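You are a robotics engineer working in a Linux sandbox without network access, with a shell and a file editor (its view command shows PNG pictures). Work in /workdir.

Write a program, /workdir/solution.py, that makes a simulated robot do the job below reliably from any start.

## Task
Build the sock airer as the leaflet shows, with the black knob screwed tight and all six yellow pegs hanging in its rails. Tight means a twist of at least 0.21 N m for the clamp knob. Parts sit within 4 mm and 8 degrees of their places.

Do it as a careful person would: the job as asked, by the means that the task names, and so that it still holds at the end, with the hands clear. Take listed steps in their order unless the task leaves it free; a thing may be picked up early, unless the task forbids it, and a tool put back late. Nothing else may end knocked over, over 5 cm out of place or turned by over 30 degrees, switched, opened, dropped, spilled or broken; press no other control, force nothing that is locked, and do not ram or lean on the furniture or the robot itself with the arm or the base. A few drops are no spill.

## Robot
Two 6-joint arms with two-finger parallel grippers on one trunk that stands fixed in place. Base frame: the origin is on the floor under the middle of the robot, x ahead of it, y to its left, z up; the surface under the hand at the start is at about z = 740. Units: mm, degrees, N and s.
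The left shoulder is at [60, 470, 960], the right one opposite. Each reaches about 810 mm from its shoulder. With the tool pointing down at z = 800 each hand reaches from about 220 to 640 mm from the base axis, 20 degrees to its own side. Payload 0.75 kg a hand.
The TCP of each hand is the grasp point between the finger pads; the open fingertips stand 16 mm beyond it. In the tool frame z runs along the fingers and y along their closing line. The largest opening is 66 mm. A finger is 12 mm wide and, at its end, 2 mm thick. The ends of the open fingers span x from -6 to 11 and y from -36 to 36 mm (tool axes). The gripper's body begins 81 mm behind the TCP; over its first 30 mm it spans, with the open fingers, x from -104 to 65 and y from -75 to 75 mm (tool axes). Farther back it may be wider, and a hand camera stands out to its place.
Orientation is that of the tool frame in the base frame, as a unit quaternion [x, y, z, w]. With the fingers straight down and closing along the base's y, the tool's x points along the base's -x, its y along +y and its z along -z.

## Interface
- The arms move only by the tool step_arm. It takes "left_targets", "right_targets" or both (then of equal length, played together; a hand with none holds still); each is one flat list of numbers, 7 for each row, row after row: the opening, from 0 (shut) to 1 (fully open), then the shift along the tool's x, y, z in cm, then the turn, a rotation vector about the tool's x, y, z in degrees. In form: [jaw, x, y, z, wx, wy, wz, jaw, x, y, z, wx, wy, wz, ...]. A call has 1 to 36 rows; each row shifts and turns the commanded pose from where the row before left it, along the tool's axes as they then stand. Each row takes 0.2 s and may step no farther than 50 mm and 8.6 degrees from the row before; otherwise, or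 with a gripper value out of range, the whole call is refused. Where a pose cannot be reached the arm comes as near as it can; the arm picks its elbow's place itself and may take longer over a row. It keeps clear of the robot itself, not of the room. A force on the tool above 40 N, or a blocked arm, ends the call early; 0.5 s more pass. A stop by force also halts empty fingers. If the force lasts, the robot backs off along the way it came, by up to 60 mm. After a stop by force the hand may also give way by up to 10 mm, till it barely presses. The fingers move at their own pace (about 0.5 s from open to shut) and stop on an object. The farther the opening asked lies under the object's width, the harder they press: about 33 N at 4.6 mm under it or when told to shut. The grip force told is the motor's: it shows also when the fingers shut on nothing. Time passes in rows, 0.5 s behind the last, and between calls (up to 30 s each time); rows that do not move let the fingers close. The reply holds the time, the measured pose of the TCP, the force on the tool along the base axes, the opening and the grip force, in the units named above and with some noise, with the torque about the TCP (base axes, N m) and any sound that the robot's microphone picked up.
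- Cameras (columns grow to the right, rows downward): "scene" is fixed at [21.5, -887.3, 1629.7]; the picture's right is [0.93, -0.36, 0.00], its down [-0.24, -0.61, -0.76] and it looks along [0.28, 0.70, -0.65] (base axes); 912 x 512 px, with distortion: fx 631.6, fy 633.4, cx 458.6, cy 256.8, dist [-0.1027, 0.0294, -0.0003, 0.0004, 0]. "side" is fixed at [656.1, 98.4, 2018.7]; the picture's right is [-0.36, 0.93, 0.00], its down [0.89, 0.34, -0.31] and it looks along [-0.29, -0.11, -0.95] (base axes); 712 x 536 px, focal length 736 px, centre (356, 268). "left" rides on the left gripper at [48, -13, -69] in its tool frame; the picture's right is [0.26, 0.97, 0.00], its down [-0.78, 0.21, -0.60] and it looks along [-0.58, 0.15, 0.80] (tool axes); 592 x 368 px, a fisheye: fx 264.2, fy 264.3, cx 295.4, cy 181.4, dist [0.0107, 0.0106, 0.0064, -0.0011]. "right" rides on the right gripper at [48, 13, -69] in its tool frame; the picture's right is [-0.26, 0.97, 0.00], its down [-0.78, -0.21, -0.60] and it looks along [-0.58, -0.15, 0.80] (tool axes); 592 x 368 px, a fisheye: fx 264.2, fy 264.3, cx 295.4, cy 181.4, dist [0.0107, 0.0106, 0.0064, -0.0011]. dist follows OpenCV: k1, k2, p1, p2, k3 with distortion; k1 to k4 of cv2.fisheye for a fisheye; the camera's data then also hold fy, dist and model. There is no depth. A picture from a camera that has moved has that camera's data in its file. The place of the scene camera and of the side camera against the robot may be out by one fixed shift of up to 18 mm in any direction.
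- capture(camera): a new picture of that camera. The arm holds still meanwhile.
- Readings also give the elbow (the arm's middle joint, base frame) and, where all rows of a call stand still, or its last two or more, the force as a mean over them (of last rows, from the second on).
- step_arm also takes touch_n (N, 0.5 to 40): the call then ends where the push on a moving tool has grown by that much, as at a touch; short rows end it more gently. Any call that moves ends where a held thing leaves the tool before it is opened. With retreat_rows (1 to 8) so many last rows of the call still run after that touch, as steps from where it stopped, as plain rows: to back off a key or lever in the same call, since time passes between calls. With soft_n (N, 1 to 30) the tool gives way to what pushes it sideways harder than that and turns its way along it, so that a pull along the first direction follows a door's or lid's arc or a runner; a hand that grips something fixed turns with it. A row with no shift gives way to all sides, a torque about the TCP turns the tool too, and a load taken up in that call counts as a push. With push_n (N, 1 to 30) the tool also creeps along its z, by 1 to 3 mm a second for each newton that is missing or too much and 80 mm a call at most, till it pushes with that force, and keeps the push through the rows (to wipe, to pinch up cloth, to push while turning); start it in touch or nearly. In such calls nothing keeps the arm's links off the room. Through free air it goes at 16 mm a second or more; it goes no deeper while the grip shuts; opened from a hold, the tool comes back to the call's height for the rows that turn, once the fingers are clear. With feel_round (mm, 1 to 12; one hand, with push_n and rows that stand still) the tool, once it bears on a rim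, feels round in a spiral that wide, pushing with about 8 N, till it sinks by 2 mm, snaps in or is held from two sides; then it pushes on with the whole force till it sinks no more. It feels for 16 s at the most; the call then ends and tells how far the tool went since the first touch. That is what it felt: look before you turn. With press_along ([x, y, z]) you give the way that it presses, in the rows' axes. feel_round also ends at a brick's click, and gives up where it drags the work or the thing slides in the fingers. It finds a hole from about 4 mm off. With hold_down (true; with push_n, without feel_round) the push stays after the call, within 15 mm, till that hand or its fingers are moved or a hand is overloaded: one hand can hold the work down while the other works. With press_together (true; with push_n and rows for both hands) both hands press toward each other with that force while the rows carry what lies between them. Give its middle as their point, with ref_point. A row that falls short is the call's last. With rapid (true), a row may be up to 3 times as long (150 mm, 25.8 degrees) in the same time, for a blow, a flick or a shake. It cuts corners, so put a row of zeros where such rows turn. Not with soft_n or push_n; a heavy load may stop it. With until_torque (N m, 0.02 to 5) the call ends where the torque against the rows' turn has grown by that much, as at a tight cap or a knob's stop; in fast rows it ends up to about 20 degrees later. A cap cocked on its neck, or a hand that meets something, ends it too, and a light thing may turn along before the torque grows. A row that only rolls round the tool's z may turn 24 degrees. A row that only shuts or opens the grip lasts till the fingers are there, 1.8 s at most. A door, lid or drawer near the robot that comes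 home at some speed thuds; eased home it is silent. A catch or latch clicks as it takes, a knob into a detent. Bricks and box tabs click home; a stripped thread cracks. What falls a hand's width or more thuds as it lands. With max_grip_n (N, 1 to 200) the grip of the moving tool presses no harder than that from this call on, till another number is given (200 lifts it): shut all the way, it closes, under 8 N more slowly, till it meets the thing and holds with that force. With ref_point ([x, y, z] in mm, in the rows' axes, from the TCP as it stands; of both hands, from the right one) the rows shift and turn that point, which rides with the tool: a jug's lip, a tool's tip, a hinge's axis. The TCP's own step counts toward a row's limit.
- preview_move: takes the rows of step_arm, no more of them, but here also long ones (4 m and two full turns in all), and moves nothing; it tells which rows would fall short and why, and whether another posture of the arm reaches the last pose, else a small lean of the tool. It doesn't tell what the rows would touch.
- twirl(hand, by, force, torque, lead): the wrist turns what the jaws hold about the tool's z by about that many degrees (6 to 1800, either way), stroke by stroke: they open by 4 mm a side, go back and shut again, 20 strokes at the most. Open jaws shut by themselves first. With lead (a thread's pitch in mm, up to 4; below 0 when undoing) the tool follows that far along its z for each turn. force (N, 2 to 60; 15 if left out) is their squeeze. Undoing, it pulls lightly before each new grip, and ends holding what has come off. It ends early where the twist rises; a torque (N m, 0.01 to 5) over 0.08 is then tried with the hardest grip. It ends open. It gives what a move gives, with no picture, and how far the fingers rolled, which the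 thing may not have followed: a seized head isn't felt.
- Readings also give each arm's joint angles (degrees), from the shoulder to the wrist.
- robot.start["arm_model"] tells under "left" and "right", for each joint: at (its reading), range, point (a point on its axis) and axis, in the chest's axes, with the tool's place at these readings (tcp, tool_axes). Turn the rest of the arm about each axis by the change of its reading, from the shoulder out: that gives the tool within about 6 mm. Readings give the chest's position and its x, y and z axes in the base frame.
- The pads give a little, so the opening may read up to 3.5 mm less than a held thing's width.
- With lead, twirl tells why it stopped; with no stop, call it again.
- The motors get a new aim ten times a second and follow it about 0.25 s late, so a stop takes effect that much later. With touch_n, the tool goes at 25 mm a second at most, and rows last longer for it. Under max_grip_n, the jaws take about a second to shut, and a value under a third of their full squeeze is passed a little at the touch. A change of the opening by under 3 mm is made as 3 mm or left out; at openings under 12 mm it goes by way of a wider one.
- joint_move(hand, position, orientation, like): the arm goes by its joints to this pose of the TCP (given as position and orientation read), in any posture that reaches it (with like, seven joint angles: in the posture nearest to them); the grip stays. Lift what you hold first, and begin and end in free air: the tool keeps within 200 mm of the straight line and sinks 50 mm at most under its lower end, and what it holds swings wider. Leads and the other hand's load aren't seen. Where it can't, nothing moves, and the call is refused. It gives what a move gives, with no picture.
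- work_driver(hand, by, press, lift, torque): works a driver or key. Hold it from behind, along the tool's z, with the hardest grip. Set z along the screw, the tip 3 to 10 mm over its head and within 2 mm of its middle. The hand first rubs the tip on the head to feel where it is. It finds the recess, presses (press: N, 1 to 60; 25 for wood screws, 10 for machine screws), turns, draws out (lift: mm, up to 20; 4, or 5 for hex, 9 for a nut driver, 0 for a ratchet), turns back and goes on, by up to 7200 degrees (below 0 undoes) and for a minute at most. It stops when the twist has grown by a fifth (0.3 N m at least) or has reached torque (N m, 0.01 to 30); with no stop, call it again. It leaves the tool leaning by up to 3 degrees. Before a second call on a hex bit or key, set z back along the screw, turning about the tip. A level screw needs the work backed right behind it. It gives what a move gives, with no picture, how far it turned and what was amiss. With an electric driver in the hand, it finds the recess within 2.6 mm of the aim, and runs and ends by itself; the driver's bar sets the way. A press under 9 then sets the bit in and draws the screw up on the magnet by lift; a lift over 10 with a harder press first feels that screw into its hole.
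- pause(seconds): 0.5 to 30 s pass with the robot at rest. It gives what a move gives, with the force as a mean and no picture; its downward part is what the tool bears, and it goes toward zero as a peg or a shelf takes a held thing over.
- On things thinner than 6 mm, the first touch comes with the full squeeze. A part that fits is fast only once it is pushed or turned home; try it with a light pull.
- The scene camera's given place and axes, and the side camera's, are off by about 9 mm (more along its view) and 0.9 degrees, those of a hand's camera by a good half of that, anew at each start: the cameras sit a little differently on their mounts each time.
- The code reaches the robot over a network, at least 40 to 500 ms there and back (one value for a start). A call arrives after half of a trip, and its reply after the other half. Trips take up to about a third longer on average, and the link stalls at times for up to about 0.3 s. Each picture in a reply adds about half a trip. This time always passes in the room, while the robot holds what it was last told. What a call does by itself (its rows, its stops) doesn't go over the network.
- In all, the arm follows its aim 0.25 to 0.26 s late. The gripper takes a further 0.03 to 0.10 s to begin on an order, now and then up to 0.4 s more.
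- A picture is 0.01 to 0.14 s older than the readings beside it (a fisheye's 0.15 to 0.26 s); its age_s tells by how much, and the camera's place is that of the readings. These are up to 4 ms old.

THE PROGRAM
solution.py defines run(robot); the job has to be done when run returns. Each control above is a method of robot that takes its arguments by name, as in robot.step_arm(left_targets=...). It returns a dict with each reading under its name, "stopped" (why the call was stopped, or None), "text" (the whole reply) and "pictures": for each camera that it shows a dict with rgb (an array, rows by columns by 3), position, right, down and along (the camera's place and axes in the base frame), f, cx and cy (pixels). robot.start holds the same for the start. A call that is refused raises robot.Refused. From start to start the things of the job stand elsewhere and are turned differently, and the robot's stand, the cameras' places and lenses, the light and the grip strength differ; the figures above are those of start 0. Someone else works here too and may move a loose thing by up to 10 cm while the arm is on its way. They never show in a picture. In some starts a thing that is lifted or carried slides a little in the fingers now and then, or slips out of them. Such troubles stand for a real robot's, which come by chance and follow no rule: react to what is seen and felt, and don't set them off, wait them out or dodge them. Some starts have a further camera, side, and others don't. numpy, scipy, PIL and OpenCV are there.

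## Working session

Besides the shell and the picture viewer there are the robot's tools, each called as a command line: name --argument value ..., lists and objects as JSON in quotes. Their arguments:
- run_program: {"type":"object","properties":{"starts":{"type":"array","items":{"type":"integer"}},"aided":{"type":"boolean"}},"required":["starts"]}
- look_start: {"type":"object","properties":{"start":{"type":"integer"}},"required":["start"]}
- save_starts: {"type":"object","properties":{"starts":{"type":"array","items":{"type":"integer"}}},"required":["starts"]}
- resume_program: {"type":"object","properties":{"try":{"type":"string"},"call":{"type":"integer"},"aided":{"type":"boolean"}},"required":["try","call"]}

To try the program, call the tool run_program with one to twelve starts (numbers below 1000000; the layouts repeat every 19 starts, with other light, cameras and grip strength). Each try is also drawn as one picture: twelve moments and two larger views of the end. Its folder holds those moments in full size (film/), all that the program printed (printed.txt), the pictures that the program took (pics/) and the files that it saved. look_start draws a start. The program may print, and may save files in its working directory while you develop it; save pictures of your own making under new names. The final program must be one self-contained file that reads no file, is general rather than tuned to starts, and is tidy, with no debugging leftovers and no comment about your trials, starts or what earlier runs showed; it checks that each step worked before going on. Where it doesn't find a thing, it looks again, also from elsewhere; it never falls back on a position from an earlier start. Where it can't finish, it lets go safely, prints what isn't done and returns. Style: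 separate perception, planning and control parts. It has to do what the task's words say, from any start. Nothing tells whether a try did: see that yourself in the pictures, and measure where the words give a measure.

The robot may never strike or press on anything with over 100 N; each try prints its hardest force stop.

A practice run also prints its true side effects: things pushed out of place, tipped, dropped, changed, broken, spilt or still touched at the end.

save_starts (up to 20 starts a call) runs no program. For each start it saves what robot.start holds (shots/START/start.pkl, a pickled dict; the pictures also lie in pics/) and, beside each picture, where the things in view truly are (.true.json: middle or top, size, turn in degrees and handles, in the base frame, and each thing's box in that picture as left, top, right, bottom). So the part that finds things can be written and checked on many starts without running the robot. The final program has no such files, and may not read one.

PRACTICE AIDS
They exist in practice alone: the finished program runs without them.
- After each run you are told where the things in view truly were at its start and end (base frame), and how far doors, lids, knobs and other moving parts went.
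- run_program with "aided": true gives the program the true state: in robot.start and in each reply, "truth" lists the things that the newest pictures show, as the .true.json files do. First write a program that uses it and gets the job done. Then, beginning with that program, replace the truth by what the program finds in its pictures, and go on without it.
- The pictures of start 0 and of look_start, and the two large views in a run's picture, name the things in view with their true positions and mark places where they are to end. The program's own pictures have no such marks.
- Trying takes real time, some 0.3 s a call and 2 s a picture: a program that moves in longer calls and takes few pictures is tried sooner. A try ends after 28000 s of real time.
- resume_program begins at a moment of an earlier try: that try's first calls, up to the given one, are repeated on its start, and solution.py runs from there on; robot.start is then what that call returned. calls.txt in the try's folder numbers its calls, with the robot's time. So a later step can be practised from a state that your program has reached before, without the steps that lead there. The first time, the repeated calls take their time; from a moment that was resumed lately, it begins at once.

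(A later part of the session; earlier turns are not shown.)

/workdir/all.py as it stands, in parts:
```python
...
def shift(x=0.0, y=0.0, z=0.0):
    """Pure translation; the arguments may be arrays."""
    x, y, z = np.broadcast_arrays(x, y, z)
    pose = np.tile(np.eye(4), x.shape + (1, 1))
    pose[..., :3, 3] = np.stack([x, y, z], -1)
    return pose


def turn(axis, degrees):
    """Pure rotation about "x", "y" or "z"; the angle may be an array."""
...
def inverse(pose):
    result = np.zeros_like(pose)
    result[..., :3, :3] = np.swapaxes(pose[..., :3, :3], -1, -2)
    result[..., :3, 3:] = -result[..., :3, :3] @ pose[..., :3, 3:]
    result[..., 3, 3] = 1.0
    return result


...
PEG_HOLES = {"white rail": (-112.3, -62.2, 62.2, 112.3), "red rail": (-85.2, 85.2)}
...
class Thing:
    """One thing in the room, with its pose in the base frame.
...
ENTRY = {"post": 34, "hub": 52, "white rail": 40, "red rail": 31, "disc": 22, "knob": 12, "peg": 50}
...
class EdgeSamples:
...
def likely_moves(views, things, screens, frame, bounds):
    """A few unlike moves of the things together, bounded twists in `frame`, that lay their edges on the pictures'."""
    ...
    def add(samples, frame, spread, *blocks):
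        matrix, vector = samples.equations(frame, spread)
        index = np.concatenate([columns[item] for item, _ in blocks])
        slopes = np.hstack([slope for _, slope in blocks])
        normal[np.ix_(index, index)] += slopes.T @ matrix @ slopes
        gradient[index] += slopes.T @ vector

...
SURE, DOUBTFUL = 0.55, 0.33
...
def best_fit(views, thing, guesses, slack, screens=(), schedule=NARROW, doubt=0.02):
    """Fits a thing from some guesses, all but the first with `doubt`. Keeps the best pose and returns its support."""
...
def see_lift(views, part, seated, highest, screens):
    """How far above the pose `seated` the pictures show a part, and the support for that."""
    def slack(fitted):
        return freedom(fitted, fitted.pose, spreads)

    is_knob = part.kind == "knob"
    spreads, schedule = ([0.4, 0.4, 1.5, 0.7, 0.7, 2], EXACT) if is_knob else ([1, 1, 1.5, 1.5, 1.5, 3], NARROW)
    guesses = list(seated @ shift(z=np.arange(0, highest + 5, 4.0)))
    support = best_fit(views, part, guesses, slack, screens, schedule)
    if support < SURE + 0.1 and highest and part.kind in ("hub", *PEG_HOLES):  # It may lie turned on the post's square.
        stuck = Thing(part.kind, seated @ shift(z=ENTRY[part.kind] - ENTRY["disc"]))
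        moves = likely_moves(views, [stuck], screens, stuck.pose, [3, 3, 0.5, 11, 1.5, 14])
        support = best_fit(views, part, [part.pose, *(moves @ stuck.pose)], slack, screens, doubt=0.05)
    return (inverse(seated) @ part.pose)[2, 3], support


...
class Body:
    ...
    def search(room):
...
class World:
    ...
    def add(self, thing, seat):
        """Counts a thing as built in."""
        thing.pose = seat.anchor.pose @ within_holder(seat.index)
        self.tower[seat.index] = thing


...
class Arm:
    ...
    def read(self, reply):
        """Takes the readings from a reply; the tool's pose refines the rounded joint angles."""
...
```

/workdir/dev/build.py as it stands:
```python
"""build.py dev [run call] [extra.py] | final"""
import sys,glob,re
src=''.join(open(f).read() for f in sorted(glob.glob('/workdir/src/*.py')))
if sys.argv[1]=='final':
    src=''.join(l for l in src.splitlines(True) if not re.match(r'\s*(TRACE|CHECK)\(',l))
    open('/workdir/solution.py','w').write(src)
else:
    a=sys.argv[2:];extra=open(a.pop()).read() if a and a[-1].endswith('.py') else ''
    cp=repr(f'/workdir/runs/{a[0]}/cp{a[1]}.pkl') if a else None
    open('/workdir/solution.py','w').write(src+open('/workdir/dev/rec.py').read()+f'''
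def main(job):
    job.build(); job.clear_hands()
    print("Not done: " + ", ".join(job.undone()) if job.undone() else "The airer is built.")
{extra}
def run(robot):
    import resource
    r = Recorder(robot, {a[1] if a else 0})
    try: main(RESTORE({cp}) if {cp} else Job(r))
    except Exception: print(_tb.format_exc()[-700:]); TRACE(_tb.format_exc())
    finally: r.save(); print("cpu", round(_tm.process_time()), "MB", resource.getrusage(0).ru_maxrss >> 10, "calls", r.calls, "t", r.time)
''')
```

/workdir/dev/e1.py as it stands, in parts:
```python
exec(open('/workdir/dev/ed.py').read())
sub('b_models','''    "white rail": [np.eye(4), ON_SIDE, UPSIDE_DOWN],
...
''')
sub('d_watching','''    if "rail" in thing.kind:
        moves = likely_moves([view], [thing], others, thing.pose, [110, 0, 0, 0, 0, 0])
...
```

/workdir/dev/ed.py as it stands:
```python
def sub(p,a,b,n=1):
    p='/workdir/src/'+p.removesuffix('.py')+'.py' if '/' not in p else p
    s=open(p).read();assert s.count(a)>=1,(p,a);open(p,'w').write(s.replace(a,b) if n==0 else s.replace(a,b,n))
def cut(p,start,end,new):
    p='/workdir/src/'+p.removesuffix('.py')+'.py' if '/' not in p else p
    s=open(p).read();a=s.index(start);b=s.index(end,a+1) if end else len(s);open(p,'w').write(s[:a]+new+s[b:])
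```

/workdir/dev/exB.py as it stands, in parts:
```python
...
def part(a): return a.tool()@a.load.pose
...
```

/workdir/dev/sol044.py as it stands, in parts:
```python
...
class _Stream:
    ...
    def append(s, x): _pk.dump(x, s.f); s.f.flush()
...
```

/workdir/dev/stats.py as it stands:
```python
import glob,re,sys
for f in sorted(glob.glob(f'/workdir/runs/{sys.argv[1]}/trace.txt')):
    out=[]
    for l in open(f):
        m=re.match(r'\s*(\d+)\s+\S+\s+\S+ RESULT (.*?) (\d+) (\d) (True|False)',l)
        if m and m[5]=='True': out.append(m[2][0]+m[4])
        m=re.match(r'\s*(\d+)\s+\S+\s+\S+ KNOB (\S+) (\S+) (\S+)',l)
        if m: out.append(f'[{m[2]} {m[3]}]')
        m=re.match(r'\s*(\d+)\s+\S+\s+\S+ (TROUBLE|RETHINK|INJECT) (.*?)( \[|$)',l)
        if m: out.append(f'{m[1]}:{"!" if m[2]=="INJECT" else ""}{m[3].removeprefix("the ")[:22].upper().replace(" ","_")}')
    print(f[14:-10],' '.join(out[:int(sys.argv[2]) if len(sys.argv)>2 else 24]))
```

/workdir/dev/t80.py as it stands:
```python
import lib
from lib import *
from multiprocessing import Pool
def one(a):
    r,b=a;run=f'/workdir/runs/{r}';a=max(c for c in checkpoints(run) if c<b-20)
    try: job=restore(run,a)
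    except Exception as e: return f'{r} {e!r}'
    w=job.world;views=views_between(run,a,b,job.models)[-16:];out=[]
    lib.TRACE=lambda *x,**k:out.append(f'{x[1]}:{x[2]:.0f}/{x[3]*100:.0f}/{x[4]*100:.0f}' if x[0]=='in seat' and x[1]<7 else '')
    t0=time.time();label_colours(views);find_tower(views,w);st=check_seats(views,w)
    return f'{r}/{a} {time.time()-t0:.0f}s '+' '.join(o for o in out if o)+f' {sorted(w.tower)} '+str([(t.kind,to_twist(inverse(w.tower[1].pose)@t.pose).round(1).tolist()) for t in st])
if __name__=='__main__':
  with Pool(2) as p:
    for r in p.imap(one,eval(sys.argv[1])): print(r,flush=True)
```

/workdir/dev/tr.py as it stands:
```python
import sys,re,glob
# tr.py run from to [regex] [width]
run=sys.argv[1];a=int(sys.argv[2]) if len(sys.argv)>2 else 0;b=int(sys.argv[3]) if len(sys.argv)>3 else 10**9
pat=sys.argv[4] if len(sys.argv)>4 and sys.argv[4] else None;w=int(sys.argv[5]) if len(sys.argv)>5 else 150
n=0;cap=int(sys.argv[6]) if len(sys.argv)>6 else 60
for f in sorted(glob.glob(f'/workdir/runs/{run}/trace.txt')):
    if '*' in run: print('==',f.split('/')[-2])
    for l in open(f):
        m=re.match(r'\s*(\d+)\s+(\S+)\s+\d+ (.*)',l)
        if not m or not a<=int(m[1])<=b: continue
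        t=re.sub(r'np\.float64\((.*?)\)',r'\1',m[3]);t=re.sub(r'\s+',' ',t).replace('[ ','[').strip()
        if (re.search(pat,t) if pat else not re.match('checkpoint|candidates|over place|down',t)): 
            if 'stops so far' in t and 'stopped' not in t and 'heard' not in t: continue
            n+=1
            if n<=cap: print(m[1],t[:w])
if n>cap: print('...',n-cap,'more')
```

```bash
cd /workdir; python - <<'EOF'
exec(open('/workdir/dev/ed.py').read())
cut('d_watching','    if support < SURE + 0.1 and highest','    return (inverse(seated)','''    if support < SURE + 0.1 and highest and part.kind in ("hub", *PEG_HOLES):  # It may lie askew on the post's square.
        guesses = [part.pose]
        for stuck in seated @ shift(z=ENTRY[part.kind] - ENTRY["disc"]) @ turn("x", [0, 9, -9]):
            guesses += list(likely_moves(views, [Thing(part.kind, stuck)], screens, stuck, [3, 3, 0, 2, 1, 14]) @ stuck)
        support = best_fit(views, part, guesses, slack, screens, doubt=0.05)
''')
EOF
export OMP_NUM_THREADS=1; cd dev; timeout 570 python t80.py "[('044_start129',250),('044_start129',311),('037_start30',411),('037_start30',486),('038_start54',274),('038_start57',271),('044_start124',313),('044_start113',163)]" | cut -c1-230; cd ..; python dev/build.py final; python dev/lint.py; python dev/build.py dev
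```

```text
044_start129/214 11s 4:1/37/77 4:8/50/89 3:0/70/89 3:0/70/89 [0, 1, 2, 3] [('red rail', [-2.0, 1.5, 170.2, 1.9, 10.4, 97.9])]
044_start129/275 19s 5:7/34/95 5:9/52/97 4:5/34/81 4:7/55/81 3:0/63/82 3:0/62/82 [0, 1, 2, 3] [('disc', [1.5, 0.1, 189.3, 0.2, 0.2, 0.0]), ('red rail', [1.2, 1.8, 168.9, -1.0, 0.8, 93.2])]
037_start30/375 12s 4:1/26/74 4:9/64/88 3:0/63/87 3:0/63/87 [0, 1, 2, 3] [('red rail', [-1.9, 2.3, 171.3, 0.3, 0.4, 97.0])]
037_start30/450 21s 5:9/71/88 5:9/71/88 4:1/29/66 4:9/52/76 3:0/61/88 3:0/62/88 [0, 1, 2, 3] [('disc', [-0.1, 1.0, 188.6, 0.9, 0.2, 0.0]), ('red rail', [-2.0, 2.3, 171.3, 0.4, 0.7, 96.2])]
038_start54/237 13s 4:6/27/98 4:9/73/100 3:0/69/91 3:0/69/91 [0, 1, 2, 3] [('red rail', [1.6, 0.3, 170.5, -8.8, 0.3, 85.0])]
038_start57/231 10s 4:0/30/79 4:9/65/95 3:0/68/87 3:0/68/87 [0, 1, 2, 3] [('red rail', [2.6, 0.8, 171.0, -11.7, -1.5, 89.9])]
044_start124/265 6s 3:0/13/50 3:39/17/58 2:-0/74/100 2:-0/74/100 [0, 1, 2] []
044_start113/127 4s 2:2/21/0 2:22/32/0 1:0/69/92 1:0/69/92 [0, 1] []
unused top: ['run']
UNDEFINED top part
UNDEFINED top x
UNDEFINED top k
long []
```

run_program --starts '[133,134,136,137,139,141,142,145,149,150]' --aided false

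```text
start 133: the program ran to its end; ended at 1133 s after 509 calls; force stops 0; side effects: none; picture: runs/045_start133/film.png
truly, at the start (base frame, mm): airer base middle [483.0, -6.0, 765.0], turned -94.0 degrees; airer post middle [531.0, -289.0, 847.0], turned -109.0 degrees; square hub middle [476.0, -168.0, 746.0], turned -4.0 degrees; white rail middle [432.0, 264.0, 749.0], turned 161.0 degrees; red rail middle [457.0, 134.0, 749.0], turned 12.0 degrees; sock peg middle [541.0, -114.0, 773.0], turned -82.0 degrees; sock peg middle [288.0, -167.0, 773.0], turned -146.0 degrees; sock peg middle [299.0, -294.0, 773.0], turned -83.0 degrees; sock peg middle [364.0, -334.0, 773.0], turned 34.0 degrees; sock peg middle [382.0, -64.0, 773.0], turned -85.0 degrees; sock peg middle [437.0, -349.0, 773.0], turned 142.0 degrees; round clamp disc middle [351.0, 58.0, 745.0], turned 87.0 degrees; clamp knob middle [311.0, -52.0, 751.0], turned -94.0 degrees; peg block middle [355.0, -195.0, 758.0], turned -90.0 degrees; post block middle [531.0, -289.0, 760.0], turned -109.0 degrees; roller cover middle [410.0, -415.0, 793.0], turned 90.0 degrees
truly, at the end (base frame, mm): airer base middle [322.0, -52.0, 765.0], turned -127.0 degrees; airer post middle [322.0, -52.0, 857.0], turned -37.0 degrees; square hub middle [322.0, -52.0, 912.0], turned 50.0 degrees; white rail middle [322.0, -52.0, 927.0], turned 139.0 degrees; red rail middle [322.0, -52.0, 927.0], turned -131.0 degrees; sock peg middle [378.0, 12.0, 919.0], turned -130.0 degrees; sock peg middle [266.0, -116.0, 919.0], turned -131.0 degrees; sock peg middle [237.0, 21.0, 919.0], turned 139.0 degrees; sock peg middle [275.0, -11.0, 919.0], turned -41.0 degrees; sock peg middle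 [406.0, -125.0, 919.0], turned 139.0 degrees; sock peg middle [369.0, -93.0, 919.0], turned 139.0 degrees; round clamp disc middle [322.0, -52.0, 941.0], turned 120.0 degrees; clamp knob middle [322.0, -52.0, 957.0], turned 85.0 degrees; roller cover middle [410.0, -415.0, 793.0], turned 90.0 degrees; spool middle [380.0, -510.0, 781.0], turned 90.0 degrees; roller handle middle [490.0, -500.0, 831.0], turned -90.0 degrees
The airer is built.
cpu 131 MB 288 calls 509 t 1132.5

start 134: the program ran to its end; ended at 1501 s after 673 calls; force stops 0; side effects: none; picture: runs/045_start134/film.png
truly, at the start (base frame, mm): airer base middle [451.0, 7.0, 765.0], turned 104.0 degrees; airer post middle [491.0, -252.0, 847.0], turned -93.0 degrees; square hub middle [535.0, -145.0, 746.0], turned -98.0 degrees; white rail middle [430.0, 192.0, 749.0], turned 6.0 degrees; red rail middle [440.0, 130.0, 749.0], turned 1.0 degrees; sock peg middle [533.0, -321.0, 773.0], turned -81.0 degrees; sock peg middle [476.0, -120.0, 773.0], turned -164.0 degrees; sock peg middle [488.0, -338.0, 773.0], turned 172.0 degrees; sock peg middle [334.0, -377.0, 773.0], turned 53.0 degrees; sock peg middle [364.0, -328.0, 773.0], turned 141.0 degrees; sock peg middle [663.0, -248.0, 773.0], turned -23.0 degrees; round clamp disc middle [309.0, 61.0, 745.0], turned 69.0 degrees; clamp knob middle [307.0, -81.0, 751.0], turned -63.0 degrees; peg block middle [355.0, -195.0, 758.0], turned -90.0 degrees; post block middle [491.0, -252.0, 760.0], turned -93.0 degrees; roller cover middle [410.0, -415.0, 793.0], turned 90.0 degrees
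truly, at the end (base frame, mm): airer base middle [335.0, -24.0, 765.0], turned 70.0 degrees; airer post middle [335.0, -24.0, 857.0], turned -21.0 degrees; square hub middle [335.0, -24.0, 912.0], turned -24.0 degrees; white rail middle [335.0, -24.0, 927.0], turned -24.0 degrees; red rail middle [335.0, -24.0, 927.0], turned -113.0 degrees; sock peg middle [392.0, -50.0, 919.0], turned -24.0 degrees; sock peg middle [369.0, 54.0, 919.0], turned -114.0 degrees; sock peg middle [233.0, 22.0, 919.0], turned -24.0 degrees; sock peg middle [279.0, 1.0, 919.0], turned -24.0 degrees; sock peg middle [302.0, -102.0, 919.0], turned -113.0 degrees; sock peg middle [437.0, -71.0, 919.0], turned 156.0 degrees; round clamp disc middle [335.0, -24.0, 941.0], turned 81.0 degrees; clamp knob middle [335.0, -24.0, 957.0], turned 135.0 degrees; roller cover middle [410.0, -415.0, 793.0], turned 90.0 degrees; spool middle [380.0, -510.0, 781.0], turned 90.0 degrees; roller handle middle [490.0, -500.0, 831.0], turned -90.0 degrees
Trouble: a pose is out of reach
The airer is built.
cpu 158 MB 292 calls 673 t 1500.7

start 136: the program ran to its end; ended at 1294 s after 510 calls; force stops 0; side effects: none; picture: runs/045_start136/film.png
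truly, at the start (base frame, mm): airer base middle [426.0, 10.0, 765.0], turned 92.0 degrees; airer post middle [533.0, -236.0, 847.0], turned -96.0 degrees; square hub middle [537.0, -127.0, 746.0], turned 165.0 degrees; white rail middle [397.0, 201.0, 749.0], turned 6.0 degrees; red rail middle [447.0, 131.0, 749.0], turned -6.0 degrees; sock peg middle [409.0, -98.0, 773.0], turned 165.0 degrees; sock peg middle [650.0, -305.0, 773.0], turned -59.0 degrees; sock peg middle [553.0, -56.0, 773.0], turned 38.0 degrees; sock peg middle [408.0, -331.0, 773.0], turned -72.0 degrees; sock peg middle [310.0, 45.0, 773.0], turned -124.0 degrees; sock peg middle [303.0, -55.0, 773.0], turned 163.0 degrees; round clamp disc middle [485.0, 309.0, 745.0], turned -96.0 degrees; clamp knob middle [451.0, -247.0, 751.0], turned 172.0 degrees; peg block middle [355.0, -195.0, 758.0], turned -90.0 degrees; post block middle [533.0, -236.0, 760.0], turned -96.0 degrees; roller cover middle [410.0, -415.0, 793.0], turned 90.0 degrees
truly, at the end (base frame, mm): airer base middle [316.0, 41.0, 765.0], turned 55.0 degrees; airer post middle [316.0, 41.0, 857.0], turned -36.0 degrees; square hub middle [316.0, 41.0, 912.0], turned -127.0 degrees; white rail middle [317.0, 41.0, 927.0], turned -128.0 degrees; red rail middle [316.0, 41.0, 927.0], turned 143.0 degrees; sock peg middle [279.0, -8.0, 919.0], turned 52.0 degrees; sock peg middle [385.0, -10.0, 919.0], turned -37.0 degrees; sock peg middle [248.0, 92.0, 919.0], turned -37.0 degrees; sock peg middle [249.0, -48.0, 919.0], turned 52.0 degrees; sock peg middle [385.0, 130.0, 919.0], turned -128.0 degrees; sock peg middle [355.0, 90.0, 919.0], turned 52.0 degrees; round clamp disc middle [316.0, 41.0, 941.0], turned -39.0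 degrees; clamp knob middle [316.0, 41.0, 957.0], turned -141.0 degrees; roller cover middle [410.0, -415.0, 793.0], turned 90.0 degrees; spool middle [380.0, -510.0, 781.0], turned 90.0 degrees; roller handle middle [490.0, -500.0, 831.0], turned -90.0 degrees
The airer is built.
cpu 130 MB 299 calls 510 t 1294.1

start 137: the program ran to its end; ended at 1869 s after 572 calls; force stops 0; side effects: pa hub on the floor; picture: runs/045_start137/film.png
truly, at the start (base frame, mm): airer base middle [485.0, -42.0, 765.0], turned -80.0 degrees; airer post middle [465.0, -331.0, 847.0], turned -111.0 degrees; square hub middle [520.0, -223.0, 746.0], turned -104.0 degrees; white rail middle [413.0, 140.0, 749.0], turned -4.0 degrees; red rail middle [522.0, 232.0, 749.0], turned 2.0 degrees; sock peg middle [282.0, -354.0, 773.0], turned 87.0 degrees; sock peg middle [589.0, -284.0, 773.0], turned 137.0 degrees; sock peg middle [285.0, -276.0, 773.0], turned -87.0 degrees; sock peg middle [323.0, -121.0, 773.0], turned -179.0 degrees; sock peg middle [337.0, -429.0, 773.0], turned -112.0 degrees; sock peg middle [346.0, -364.0, 773.0], turned 85.0 degrees; round clamp disc middle [311.0, 43.0, 745.0], turned 89.0 degrees; clamp knob middle [361.0, -55.0, 751.0], turned 44.0 degrees; roller cover middle [410.0, -465.0, 793.0], turned 90.0 degrees; post block middle [465.0, -331.0, 760.0], turned -111.0 degrees; peg block middle [355.0, -245.0, 758.0], turned -90.0 degrees
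truly, at the end (base frame, mm): airer base middle [316.0, -69.0, 765.0], turned -106.0 degrees; airer post middle [317.0, -69.0, 857.0], turned -16.0 degrees; square hub middle [55.0, 440.0, 6.0], turned -98.0 degrees; white rail middle [413.0, 140.0, 749.0], turned -4.0 degrees; red rail middle [522.0, 232.0, 749.0], turned 2.0 degrees; sock peg middle [282.0, -354.0, 773.0], turned 87.0 degrees; sock peg middle [589.0, -284.0, 773.0], turned 137.0 degrees; sock peg middle [285.0, -276.0, 773.0], turned -87.0 degrees; sock peg middle [570.0, -403.0, 773.0], turned 65.0 degrees; sock peg middle [337.0, -429.0, 773.0], turned -112.0 degrees; sock peg middle [346.0, -364.0, 773.0], turned 85.0 degrees; round clamp disc middle [399.0, 32.0, 745.0], turned 87.0 degrees; clamp knob middle [604.0, -470.0, 751.0], turned -119.0 degrees; roller cover middle [410.0, -465.0, 793.0], turned 90.0 degrees; spool middle [380.0, -560.0, 781.0], turned 90.0 degrees; roller handle middle [490.0, -550.0, 831.0], turned -90.0 degrees
truly, parts that move: door lever turns from 0 (shut) to 40 (open) degrees: -0 at the start, -0 to -0 on the way, -0 at the end
Trouble: the disc is not where it was
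Trouble: the hub is not in its seat
Trouble: the hub is not in its seat
Trouble: the hub is not to be seen
Trouble: the hub is not to be seen
Trouble: the hub is not to be seen
Trouble: the hub is not to be seen
Trouble: the hub is not to be seen
Trouble: the hub is not to be seen
Not done: hub, white rail, red rail, disc, knob, tightening, peg, peg, peg, peg, peg, peg
cpu 563 MB 606 calls 572 t 1869.3

start 139: the program ran to its end; ended at 1271 s after 552 calls; force stops 0; side effects: none; picture: runs/045_start139/film.png
truly, at the start (base frame, mm): airer base middle [482.0, 1.0, 765.0], turned 89.0 degrees; airer post middle [545.0, -265.0, 847.0], turned -109.0 degrees; square hub middle [574.0, -164.0, 746.0], turned 109.0 degrees; white rail middle [447.0, 167.0, 749.0], turned -14.0 degrees; red rail middle [464.0, 301.0, 749.0], turned 170.0 degrees; sock peg middle [472.0, -336.0, 773.0], turned -8.0 degrees; sock peg middle [588.0, 48.0, 773.0], turned -74.0 degrees; sock peg middle [705.0, -259.0, 773.0], turned -5.0 degrees; sock peg middle [465.0, -298.0, 773.0], turned 70.0 degrees; sock peg middle [400.0, -343.0, 773.0], turned 15.0 degrees; sock peg middle [484.0, -152.0, 773.0], turned -28.0 degrees; round clamp disc middle [354.0, 35.0, 745.0], turned -20.0 degrees; clamp knob middle [352.0, -90.0, 751.0], turned 97.0 degrees; peg block middle [405.0, -195.0, 758.0], turned -90.0 degrees; post block middle [545.0, -265.0, 760.0], turned -109.0 degrees; roller cover middle [460.0, -415.0, 793.0], turned 90.0 degrees
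truly, at the end (base frame, mm): airer base middle [364.0, -60.0, 765.0], turned 73.0 degrees; airer post middle [363.0, -59.0, 857.0], turned -17.0 degrees; square hub middle [364.0, -59.0, 912.0], turned 160.0 degrees; white rail middle [363.0, -59.0, 927.0], turned -20.0 degrees; red rail middle [363.0, -59.0, 927.0], turned -110.0 degrees; sock peg middle [306.0, -39.0, 919.0], turned 161.0 degrees; sock peg middle [422.0, -81.0, 919.0], turned 160.0 degrees; sock peg middle [469.0, -97.0, 919.0], turned -20.0 degrees; sock peg middle [335.0, -139.0, 919.0], turned 71.0 degrees; sock peg middle [258.0, -22.0, 919.0], turned -20.0 degrees; sock peg middle [392.0, 20.0, 919.0], turned 70.0 degrees; round clamp disc middle [364.0, -59.0, 941.0], turned -40.0 degrees; clamp knob middle [363.0, -59.0, 957.0], turned 23.0 degrees; spool middle [430.0, -510.0, 781.0], turned 90.0 degrees; roller cover middle [460.0, -415.0, 793.0], turned 90.0 degrees; end cap middle [380.0, -600.0, 748.0], turned 90.0 degrees
Trouble: the knob is not where it was
Planning anew: the peg cannot be gripped squarely
The airer is built.
cpu 151 MB 291 calls 552 t 1271.2

start 141: the program ran to its end; ended at 1245 s after 603 calls; force stops 0; side effects: none; picture: runs/045_start141/film.png
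truly, at the start (base frame, mm): airer base middle [511.0, 31.0, 765.0], turned -85.0 degrees; airer post middle [567.0, -251.0, 847.0], turned -84.0 degrees; square hub middle [560.0, -107.0, 746.0], turned 46.0 degrees; white rail middle [451.0, 277.0, 749.0], turned -11.0 degrees; red rail middle [514.0, 181.0, 749.0], turned -171.0 degrees; sock peg middle [400.0, -316.0, 773.0], turned -161.0 degrees; sock peg middle [382.0, 200.0, 773.0], turned -38.0 degrees; sock peg middle [476.0, -166.0, 773.0], turned 136.0 degrees; sock peg middle [351.0, -74.0, 773.0], turned -16.0 degrees; sock peg middle [456.0, -264.0, 773.0], turned -26.0 degrees; sock peg middle [493.0, -75.0, 773.0], turned 102.0 degrees; round clamp disc middle [353.0, 108.0, 745.0], turned 83.0 degrees; clamp knob middle [359.0, 27.0, 751.0], turned -122.0 degrees; peg block middle [384.0, -157.0, 758.0], turned -98.0 degrees; roller cover middle [460.0, -365.0, 793.0], turned 90.0 degrees; post block middle [567.0, -252.0, 760.0], turned -84.0 degrees
truly, at the end (base frame, mm): airer base middle [372.0, 47.0, 765.0], turned -122.0 degrees; airer post middle [372.0, 48.0, 857.0], turned -33.0 degrees; square hub middle [372.0, 48.0, 912.0], turned 55.0 degrees; white rail middle [371.0, 48.0, 927.0], turned 55.0 degrees; red rail middle [372.0, 48.0, 927.0], turned -35.0 degrees; sock peg middle [441.0, 0.0, 919.0], turned -35.0 degrees; sock peg middle [436.0, 139.0, 919.0], turned -125.0 degrees; sock peg middle [336.0, -3.0, 919.0], turned -125.0 degrees; sock peg middle [302.0, 95.0, 919.0], turned 145.0 degrees; sock peg middle [407.0, 98.0, 919.0], turned -125.0 degrees; sock peg middle [307.0, -44.0, 919.0], turned 56.0 degrees; round clamp disc middle [372.0, 48.0, 941.0], turned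 -49.0 degrees; clamp knob middle [372.0, 48.0, 957.0], turned 12.0 degrees; spool middle [430.0, -460.0, 781.0], turned 90.0 degrees; end cap middle [380.0, -550.0, 748.0], turned 90.0 degrees; roller cover middle [460.0, -365.0, 793.0], turned 90.0 degrees
Planning anew: the red rail lies differently
The airer is built.
cpu 135 MB 292 calls 603 t 1245.0

start 142: the program ran to its end; ended at 1240 s after 551 calls; force stops 0; side effects: none; picture: runs/045_start142/film.png
truly, at the start (base frame, mm): airer base middle [433.0, 49.0, 765.0], turned -99.0 degrees; airer post middle [475.0, -223.0, 847.0], turned -83.0 degrees; square hub middle [484.0, -81.0, 746.0], turned -74.0 degrees; white rail middle [360.0, 294.0, 749.0], turned -35.0 degrees; red rail middle [363.0, 159.0, 749.0], turned 1.0 degrees; sock peg middle [355.0, -286.0, 773.0], turned -166.0 degrees; sock peg middle [569.0, -288.0, 773.0], turned 167.0 degrees; sock peg middle [317.0, 116.0, 773.0], turned 173.0 degrees; sock peg middle [397.0, -186.0, 773.0], turned 36.0 degrees; sock peg middle [370.0, -248.0, 773.0], turned 12.0 degrees; sock peg middle [417.0, -141.0, 773.0], turned 169.0 degrees; round clamp disc middle [304.0, -27.0, 745.0], turned -175.0 degrees; clamp knob middle [393.0, -85.0, 751.0], turned 119.0 degrees; peg block middle [305.0, -145.0, 758.0], turned -90.0 degrees; post block middle [475.0, -223.0, 760.0], turned -83.0 degrees; roller cover middle [360.0, -365.0, 793.0], turned 90.0 degrees
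truly, at the end (base frame, mm): airer base middle [285.0, 13.0, 765.0], turned -105.0 degrees; airer post middle [285.0, 13.0, 857.0], turned -106.0 degrees; square hub middle [285.0, 13.0, 912.0], turned -18.0 degrees; white rail middle [285.0, 13.0, 927.0], turned 162.0 degrees; red rail middle [285.0, 13.0, 927.0], turned 73.0 degrees; sock peg middle [178.0, 46.0, 919.0], turned -18.0 degrees; sock peg middle [344.0, -6.0, 919.0], turned 162.0 degrees; sock peg middle [308.0, 94.0, 919.0], turned 73.0 degrees; sock peg middle [260.0, -69.0, 919.0], turned 74.0 degrees; sock peg middle [226.0, 31.0, 919.0], turned 162.0 degrees; sock peg middle [392.0, -22.0, 919.0], turned 163.0 degrees; round clamp disc middle [285.0, 13.0, 941.0], turned -153.0 degrees; clamp knob middle [285.0, 13.0, 957.0], turned 11.0 degrees; spool middle [330.0, -460.0, 781.0], turned 90.0 degrees; roller handle middle [440.0, -450.0, 831.0], turned -90.0 degrees; roller cover middle [360.0, -365.0, 793.0], turned 90.0 degrees
truly, parts that move: light switch rocker turns from -7 (shut) to 7 (open) degrees: 7 at the start, 7 to 7 on the way, 7 at the end
The airer is built.
cpu 120 MB 297 calls 551 t 1240.0

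start 145: the program ran to its end; ended at 1317 s after 583 calls; force stops 0; side effects: none; picture: runs/045_start145/film.png
truly, at the start (base frame, mm): airer base middle [475.0, 20.0, 765.0], turned 3.0 degrees; airer post middle [464.0, -225.0, 847.0], turned -86.0 degrees; square hub middle [495.0, -95.0, 746.0], turned -86.0 degrees; white rail middle [412.0, 237.0, 749.0], turned 7.0 degrees; red rail middle [440.0, 180.0, 749.0], turned 1.0 degrees; sock peg middle [357.0, 54.0, 773.0], turned -136.0 degrees; sock peg middle [436.0, -87.0, 773.0], turned -159.0 degrees; sock peg middle [665.0, -257.0, 773.0], turned -78.0 degrees; sock peg middle [517.0, 124.0, 773.0], turned -113.0 degrees; sock peg middle [477.0, -332.0, 773.0], turned -155.0 degrees; sock peg middle [555.0, -85.0, 773.0], turned -173.0 degrees; round clamp disc middle [368.0, 333.0, 745.0], turned -145.0 degrees; clamp knob middle [303.0, 96.0, 751.0], turned -79.0 degrees; peg block middle [355.0, -145.0, 758.0], turned -90.0 degrees; post block middle [464.0, -225.0, 760.0], turned -86.0 degrees; roller cover middle [410.0, -365.0, 793.0], turned 90.0 degrees
truly, at the end (base frame, mm): airer base middle [330.0, 41.0, 765.0], turned -33.0 degrees; airer post middle [330.0, 41.0, 857.0], turned -123.0 degrees; square hub middle [330.0, 41.0, 912.0], turned -36.0 degrees; white rail middle [330.0, 41.0, 927.0], turned 54.0 degrees; red rail middle [330.0, 41.0, 927.0], turned 144.0 degrees; sock peg middle [261.0, 90.0, 919.0], turned 144.0 degrees; sock peg middle [264.0, -50.0, 919.0], turned -126.0 degrees; sock peg middle [399.0, -9.0, 919.0], turned -36.0 degrees; sock peg middle [366.0, 91.0, 919.0], turned -126.0 degrees; sock peg middle [395.0, 131.0,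 919.0], turned 54.0 degrees; sock peg middle [293.0, -10.0, 919.0], turned -126.0 degrees; round clamp disc middle [330.0, 41.0, 941.0], turned -91.0 degrees; clamp knob middle [330.0, 41.0, 957.0], turned 171.0 degrees; spool middle [380.0, -460.0, 781.0], turned 90.0 degrees; roller cover middle [410.0, -365.0, 793.0], turned 90.0 degrees; roller handle middle [490.0, -450.0, 831.0], turned -90.0 degrees
Trouble: the peg is not where it was
The airer is built.
cpu 149 MB 298 calls 583 t 1317.0

start 149: the program ran to its end; ended at 1658 s after 625 calls; force stops 0; side effects: none; picture: runs/045_start149/film.png
truly, at the start (base frame, mm): airer base middle [440.0, 13.0, 765.0], turned -92.0 degrees; airer post middle [494.0, -265.0, 847.0], turned -95.0 degrees; square hub middle [457.0, -147.0, 746.0], turned -6.0 degrees; white rail middle [418.0, 239.0, 749.0], turned -32.0 degrees; red rail middle [409.0, 117.0, 749.0], turned 0.0 degrees; sock peg middle [422.0, -303.0, 773.0], turned -86.0 degrees; sock peg middle [299.0, -193.0, 773.0], turned 67.0 degrees; sock peg middle [581.0, -287.0, 773.0], turned 75.0 degrees; sock peg middle [428.0, -260.0, 773.0], turned -72.0 degrees; sock peg middle [368.0, -340.0, 773.0], turned -174.0 degrees; sock peg middle [287.0, -62.0, 773.0], turned -105.0 degrees; round clamp disc middle [316.0, -1.0, 745.0], turned -67.0 degrees; clamp knob middle [550.0, 7.0, 751.0], turned -23.0 degrees; peg block middle [355.0, -195.0, 758.0], turned -90.0 degrees; post block middle [494.0, -265.0, 760.0], turned -95.0 degrees; roller cover middle [410.0, -415.0, 793.0], turned 90.0 degrees
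truly, at the end (base frame, mm): airer base middle [324.0, -47.0, 765.0], turned -108.0 degrees; airer post middle [324.0, -47.0, 857.0], turned -18.0 degrees; square hub middle [324.0, -46.0, 912.0], turned 69.0 degrees; white rail middle [324.0, -47.0, 927.0], turned 159.0 degrees; red rail middle [324.0, -47.0, 927.0], turned -111.0 degrees; sock peg middle [428.0, -87.0, 919.0], turned -21.0 degrees; sock peg middle [382.0, -69.0, 919.0], turned 159.0 degrees; sock peg middle [354.0, 33.0, 919.0], turned 69.0 degrees; sock peg middle [294.0, -126.0, 919.0], turned -111.0 degrees; sock peg middle [267.0, -25.0, 919.0], turned -21.0 degrees; sock peg middle [220.0, -6.0, 919.0], turned 159.0 degrees; round clamp disc middle [324.0, -46.0, 941.0], turned -87.0 degrees; clamp knob middle [324.0, -47.0, 957.0], turned -14.0 degrees; roller cover middle [410.0, -415.0, 793.0], turned 90.0 degrees; spool middle [380.0, -510.0, 781.0], turned 90.0 degrees; roller handle middle [490.0, -500.0, 831.0], turned -90.0 degrees
Trouble: the disc is not where it was
Trouble: the white rail has slipped out of the fingers
The airer is built.
cpu 242 MB 545 calls 625 t 1657.7

start 150: the program ran to its end; ended at 1255 s after 557 calls; force stops 0; side effects: none; picture: runs/045_start150/film.png
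truly, at the start (base frame, mm): airer base middle [472.0, 13.0, 765.0], turned -87.0 degrees; airer post middle [502.0, -247.0, 847.0], turned -93.0 degrees; square hub middle [521.0, -143.0, 746.0], turned 52.0 degrees; white rail middle [413.0, 180.0, 749.0], turned 3.0 degrees; red rail middle [443.0, 115.0, 749.0], turned 0.0 degrees; sock peg middle [389.0, -329.0, 773.0], turned -64.0 degrees; sock peg middle [454.0, -111.0, 773.0], turned 62.0 degrees; sock peg middle [304.0, 94.0, 773.0], turned -53.0 degrees; sock peg middle [327.0, -310.0, 773.0], turned 73.0 degrees; sock peg middle [292.0, -85.0, 773.0], turned -116.0 degrees; sock peg middle [472.0, -367.0, 773.0], turned -1.0 degrees; round clamp disc middle [439.0, 276.0, 745.0], turned 80.0 degrees; clamp knob middle [324.0, 1.0, 751.0], turned -28.0 degrees; peg block middle [355.0, -195.0, 758.0], turned -90.0 degrees; post block middle [502.0, -247.0, 760.0], turned -93.0 degrees; roller cover middle [410.0, -415.0, 793.0], turned 90.0 degrees
truly, at the end (base frame, mm): airer base middle [320.0, -29.0, 765.0], turned -125.0 degrees; airer post middle [320.0, -29.0, 857.0], turned -36.0 degrees; square hub middle [320.0, -29.0, 912.0], turned 51.0 degrees; white rail middle [320.0, -29.0, 927.0], turned -40.0 degrees; red rail middle [320.0, -29.0, 927.0], turned -129.0 degrees; sock peg middle [368.0, -68.0, 919.0], turned -40.0 degrees; sock peg middle [272.0, 10.0, 919.0], turned 143.0 degrees; sock peg middle [374.0, 37.0, 919.0], turned 51.0 degrees; sock peg middle [406.0, -100.0, 919.0], turned 140.0 degrees; sock peg middle [234.0, 42.0, 919.0], turned 140.0 degrees; sock peg middle [267.0, -95.0, 919.0], turned 51.0 degrees; round clamp disc middle [320.0, -29.0, 941.0], turned 130.0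 degrees; clamp knob middle [320.0, -29.0, 957.0], turned -120.0 degrees; roller cover middle [410.0, -415.0, 793.0], turned 90.0 degrees; spool middle [380.0, -510.0, 781.0], turned 90.0 degrees; roller handle middle [490.0, -500.0, 831.0], turned -90.0 degrees
The airer is built.
cpu 119 MB 294 calls 557 t 1255.0
```

```bash
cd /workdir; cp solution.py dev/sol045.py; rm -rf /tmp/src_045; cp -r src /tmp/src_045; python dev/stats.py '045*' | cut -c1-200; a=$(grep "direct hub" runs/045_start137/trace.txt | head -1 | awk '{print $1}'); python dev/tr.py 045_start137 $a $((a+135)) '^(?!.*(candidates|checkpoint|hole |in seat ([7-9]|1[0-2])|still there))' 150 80
```

```text
045_start133 p0 h0 w0 r0 d0 k0 [0.35 -1.04] p0 p0 p0 p0 p0 p0
045_start134 p1 h0 w0 r0 d1 k0 [0.37 -0.05] p0 p0 p0 p0 535:A_POSE_IS_OUT_OF_REACH p0 p0
045_start136 p0 h0 w0 r0 d0 k0 [0.35 0.29] p0 p0 p0 p0 p0 p0
045_start137 86:DISC_IS_NOT_WHERE_IT_W h0 149:HUB_IS_NOT_IN_ITS_SEAT h0 210:HUB_IS_NOT_IN_ITS_SEAT p0 289:HUB_IS_NOT_TO_BE_SEEN_ 348:HUB_IS_NOT_TO_BE_SEEN_ 406:HUB_IS_NOT_TO_BE_SEEN_ 460:HUB_IS_NOT_TO
045_start139 40:KNOB_IS_NOT_WHERE_IT_W p0 h0 w0 r0 d0 k0 [0.41 -0.66] p0 p0 p0 p0 p0 486:PEG_CANNOT_BE_GRIPPED_ p0
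045_start141 p0 h0 w0 280:RED_RAIL_LIES_DIFFEREN r0 d1 k0 [0.37 0.64] p0 p0 p0 p0 p0 p0
045_start142 p0 h0 w0 r0 d0 k1 [0.28 0.18] p0 p0 p0 p0 p1 p0
045_start145 116:PEG_IS_NOT_WHERE_IT_WA p0 h0 w0 r0 d0 k0 [0.40 0.81] p0 p0 p0 p0 p0 p0
045_start149 56:DISC_IS_NOT_WHERE_IT_W p0 h0 227:WHITE_RAIL_HAS_SLIPPED w1 r0 d0 k0 [0.37 -0.44] p0 p1 p0 p0 p0 p0
045_start150 p0 h0 w0 r0 d0 k0 [0.37 -1.01] p0 p0 p0 p0 p0 p3
122 in seat 1 0.70 0.16 0.94
122 in seat 1 36.10 0.17 0.94
122 stock [0, 1] [] [('hub', [521.0, -220.0, 746.0], 77, 1.0), ('red rail', [522.0, 237.0, 749.0], -178, 1.0), ('post', [465.0, -328.0, 847.0], 69, 1.0), 
122 direct hub 2 [520.58 -219.78] 5.63 right
126 look at hub 0.82 [-0.52 -0.65 -0.19 -0. 0.02 -0.03] [v010]
129 gripped hub 52.80 54 [0.65 -0.8 -0.31 0.16 0.11 -0.21]
131 look past [-45 -22 0] 2.37
132 load hub 0.79 [0.22 -0.09 -0.44 0.07 -0.48 0.09]
132 watch 135.69 0.31 [0.23 0.02 -0.85] [163.94 161.79] [v011]
133 look past [22 45 0] 2.26
134 load hub 0.79 [0.01 0.01 -0.1 -0.11 -0.2 -0.24]
134 watch 103.15 0.29 [1.32 0.41 -0.43] [163.94 161.79] [v012]
135 look past [-22 22 20] 2.25
136 load hub 0.80 [0.01 -0.09 0.05 0.08 0.34 0.14]
136 watch 78.23 0.55 [-0.62 0.44 0.33] [166.7 164.71] [v013]
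138 load hub 0.79 [-0.04 0.09 0.08 0.04 -0.45 -0.11]
138 watch 26.56 0.76 [2.18 0.26 -0.06] [166.75 164.74] [v014]
138 hover [0.09 -4.35 -0.17 0.5 -0.3 0.02]
140 load hub 0.75 [0.01 0.02 -0. 0.02 0.1 -0.07]
140 watch 27.69 0.76 [1.48 0.13 -0.04] [166.78 164.77] [v015]
140 hover [0.51 -0.25 2.97 -0.18 -0.17 -0.09]
142 load hub 0.78 [-0. -0.01 -0.05 -0.11 -0.18 0.08]
142 watch 27.20 0.80 [1.3 0.18 -0.07] [166.85 164.82] [v016]
142 sunk [-0.65 -0.6 -8.28 0.25 0.22 0.1 ] [0.3 2.6 3.8]
144 load hub 0.77 [-0.01 0.01 -0. -0.08 0.04 -0.04]
144 watch 23.37 0.81 [0.87 0.2 -0.18] [166.92 164.88] [v017]
144 sunk [-0.23 -1.23 -14.79 0.07 0.33 0.04] [1.7 2.2 4.1]
144 RESULT hub 2 0 True right [60. 25. 74. -5. 80. -108.]
145 lowered [-0.78 -0.74 -3.93 -0.21 0.38 -0.13] [1.3 2.3 4.3]
147 says step_arm ['heard: thud']
149 watch 94.98 0.49 [0.94 -0.02 0.11] [167.02 165.01] [v018]
149 SEATED hub 15.90 0.23 [v019]
149 TROUBLE the hub is not in its seat Trouble ['step', 'add_part', 'seat', 'insert']
186 in seat 2 4.71 0.15 0.00
186 in seat 2 28.15 0.19 0.00
186 in seat 1 0.23 0.16 0.94
186 in seat 1 36.19 0.17 0.94
186 stock [0, 1] [] [('red rail', [522.0, 237.0, 749.0], -178, 1.0), ('post', [465.0, -328.0, 847.0], 69, 1.0), ('peg', [589.0, -281.0, 772.0], 136, 1.0),
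186 direct hub 2 [503.71 -123.47] 5.98 right
189 look at hub 0.84 [-0.4 0.41 -0.15 0.03 -0.04 -0.12] [v020]
192 gripped hub 53.20 54 [0.11 0.42 0.21 -0.1 -0.03 -0.1 ]
194 look past [0 22 0] 2.34
195 load hub 0.73 [-0.58 -0.09 -0.05 -0. -0.5 -0.26]
195 watch 73.36 0.33 [0.06 -0.09 -0.66] [164.39 162.8 ] [v021]
197 load hub 0.73 [-0.01 -0.03 0.14 -0.05 0.1 0.04]
197 watch 48.47 0.57 [0.67 -0.05 -0.42] [164.45 162.81] [v022]
197 hover [1.15 -0.96 -0.08 0.34 0.19 -0.11]
199 load hub 0.72 [0.01 -0.04 -0.01 -0.06 0.04 0.04]
199 watch 46.53 0.61 [0.53 -0.11 -0.22] [164.5 162.82] [v023]
199 hover [-2.29 -0.41 -0.24 -0.18 0.05 0.14]
200 hover [0.73 0.8 -1.24 0.24 0.08 0.05]
201 hover [-0.32 -0.04 0.08 -0.16 0. 0.04]
203 load hub 0.72 [0. -0.01 0.02 -0.09 0.08 0.02]
203 watch 47.16 0.59 [0.33 0.01 -0.39] [164.53 162.85] [v024]
203 sunk [1.34 0.36 -6.51 -0.22 0.2 -0.12] [0.6 2.3 3.6]
205 load hub 0.70 [-0.01 0. 0. 0. -0.01 -0.03]
205 watch 47.41 0.57 [-0.07 0.05 -0.36] [164. 162.38] [v025]
205 sunk [0.97 -0.77 -9.58 0.05 -0.37 0.33] [7.2 12.5 1.5]
205 RESULT hub 2 0 True right [59. 21. 80. -2. 71. -17.]
206 lowered [0.77 -0.34 -0.47 -0.09 0.07 0.16] [1.8 2.2 2.6]
208 says step_arm ['heard: thud']
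209 says step_arm ['heard: thud']
210 watch 95.83 0.36 [0.02 0.08 -0.5 ] [163.85 162.15] [v026]
210 SEATED hub 30.51 0.21 [v027]
210 TROUBLE the hub is not in its seat Trouble ['step', 'add_part', 'seat', 'insert']
248 in seat 2 -0.62 0.14 0.00
248 in seat 2 23.11 0.22 0.00
248 in seat 1 0.42 0.15 0.94
248 in seat 1 35.78 0.17 0.95
248 fallen hub []
248 stock [0, 1] ['hub'] [('red rail', [521.0, 237.0, 749.0], -178, 1.0), ('post', [465.0, -328.0, 847.0], 69, 1.0), ('peg', [589.0, -281.0, 772.0], 135, 
```

```bash
cd /workdir; cat > dev/t81.py <<'EOF'
import glob,re,collections,numpy as np
full=collections.defaultdict(list);empty=collections.defaultdict(list)
for f in sorted(sum((glob.glob(f'/workdir/runs/{r}_*/trace.txt') for r in ('038','041','044','045')),[])):
    if '045_start137' in f: continue
    built=set();last={}
    L=open(f).read().split('\n')
    for l in L:
        m=re.search(r'RESULT .*? (\d+) \d+ True',l)
        if m: built.add(int(m[1]))
        m=re.search(r'in seat (\d+) (\S+) (\S+) (\S+)',l)
        if m:
            k=int(m[1]);e=(float(m[3]),float(m[4]),float(m[2]),f.split('/')[-2][:3]+'_'+f.split('/')[-2][9:])
            if k in last:
                a=last.pop(k);best=a if a[0]+a[1]/2>=e[0]+e[1]/2-.08 else e
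                (full if k in built else empty)[min(k,7)].append(best)
            else: last[k]=e
for k in range(1,8):
    F=sorted(full[k]);E=sorted(empty[k],key=lambda e:-e[0]-e[1]/2)
    print(k,'full',len(F),F[:6],'\n   empty',len(E),E[:4],'maxsup',max([e[0] for e in E] or [0]))
EOF
python dev/t81.py | tr -d "'" | cut -c1-260; grep -h "SEATED" runs/0{38,41,44,45}_*/trace.txt | sed 's/ rail//' | awk '{if(!($5 in m)||$7<m[$5]) m[$5]=$7; if($7<0.45) print $5,$6,$7} END{for(k in m) print "min",k,m[k]}' | tr '\n' ';'
```

```text
1 full 2 [(0.63, 0.79, 0.32, 038_60), (0.69, 0.92, 0.1, 044_113)] 
   empty 2 [(0.15, 0.73, -0.18, 045_145), (0.11, 0.57, -0.36, 041_90)] maxsup 0.15
2 full 2 [(0.69, 0.89, 0.12, 045_149), (0.74, 1.0, -0.07, 044_124)] 
   empty 2 [(0.27, 0.05, 20.47, 038_60), (0.21, 0.0, 1.57, 044_113)] maxsup 0.27
3 full 7 [(0.63, 0.82, 0.04, 044_129), (0.67, 1.0, 0.0, 041_86), (0.68, 0.88, 0.06, 038_57), (0.69, 0.91, 0.04, 038_54), (0.7, 1.0, 0.16, 038_60), (0.7, 1.0, 0.2, 038_60)] 
   empty 2 [(0.13, 0.5, 0.06, 044_124), (0.09, 0.54, -0.14, 045_149)] maxsup 0.13
4 full 13 [(0.19, 0.01, -0.63, 038_60), (0.19, 0.04, -0.62, 038_60), (0.37, 0.77, 0.98, 044_129), (0.45, 0.88, 13.38, 038_57), (0.52, 0.81, 7.75, 044_129), (0.67, 0.8, 0.01, 038_60)] 
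   empty 2 [(0.26, 0.0, -0.54, 041_94), (0.23, 0.0, 0.21, 041_86)] maxsup 0.26
5 full 2 [(0.52, 0.97, 9.25, 044_129), (0.79, 0.98, 0.01, 044_129)] 
   empty 2 [(0.23, 0.0, -0.75, 038_68), (0.17, 0.0, -0.51, 038_59)] maxsup 0.23
6 full 39 [(0.61, 0.84, 0.44, 044_121), (0.62, 0.72, 0.28, 044_130), (0.63, 0.71, 0.5, 044_116), (0.63, 0.75, 0.35, 038_62), (0.64, 0.68, 0.46, 041_86), (0.64, 0.7, 0.08, 045_141)] 
   empty 0 [] maxsup 0
7 full 231 [(0.49, 0.87, 2.42, 041_86), (0.51, 0.52, 0.85, 045_149), (0.51, 0.99, 2.44, 045_133), (0.51, 0.99, 2.8, 041_88), (0.52, 0.72, 1.75, 044_124), (0.52, 0.77, 0.53, 041_86)] 
   empty 85 [(0.29, 0.41, 24.73, 038_54), (0.35, 0.26, 3.56, 044_129), (0.24, 0.44, 4.95, 038_51), (0.26, 0.37, 20.37, 038_59)] maxsup 0.35
knob 7.32 0.43;red 12.38 0.42;disc 3.69 0.27;white 0.22 0.44;hub 15.90 0.23;hub 30.51 0.21;knob 7.28 0.43;knob 7.46 0.40;min red 0.42;min white 0.44;min hub 0.21;min knob 0.40;min peg 0.53;min disc 0.27;min post 0.50;
```

```bash
cd /workdir; python dev/tr.py 045_start134 505 540 '^(?!.*(candidates|checkpoint|in seat|still there|load|tap))' 170 30; grep "TROUBLE" runs/045_start134/trace.txt | cut -c1-200
```

```text
508 upright [-1.02 -4.94 -4.47 -1.25 0.16 0.17] -1.57
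510 watch 245.00 0.78 [0.26 0.48 0.6 ] [159.76 158.98 159.03 158.02 -111.05] [v096]
510 RESULT peg 8 1 False right [61. 35. 49. -25. 90. 81.]
512 hole 0.69 [-2.14 -1.84 5.88 -6.89 6.81 0.2 ] [v097]
512 hover [-0.01 0.3 -1.1 0.1 -0.2 0.2 ]
519 upright [0.9 -3.3 -5.24 -1.02 -0.25 0.55] -1.54
521 watch 242.00 0.71 [0.64 0.56 0.72] [159.94 159.16 159.22 158.11 -110.73] [v098]
521 RESULT peg 8 2 False right [61. 34. 51. -24. 88. 79.]
523 hole 0.71 [-2.91 -2.98 6.63 -7. 6.81 0.14] [v099]
523 hover [0.13 0.07 -0.35 -0. -0.19 0.13]
535 watch 315.00 0.74 [1.57 -0.33 1.65] [159.04 158.25 158.31 157.07 -111.73] [v100]
535 RESULT peg 8 3 False right [65. 28. 64. -32. 81. 89.]
535 TROUBLE a pose is out of reach Trouble ['step', 'add_part', 'seat', 'insert', 'goes_in', 'start_leaning', 'hover', 'approach', 'follow']
539 over place [v101]
 535 1167.5  130 TROUBLE a pose is out of reach Trouble ['step', 'add_part', 'seat', 'insert', 'goes_in', 'start_leaning', 'hover', 'approach', 'follow'] 
```

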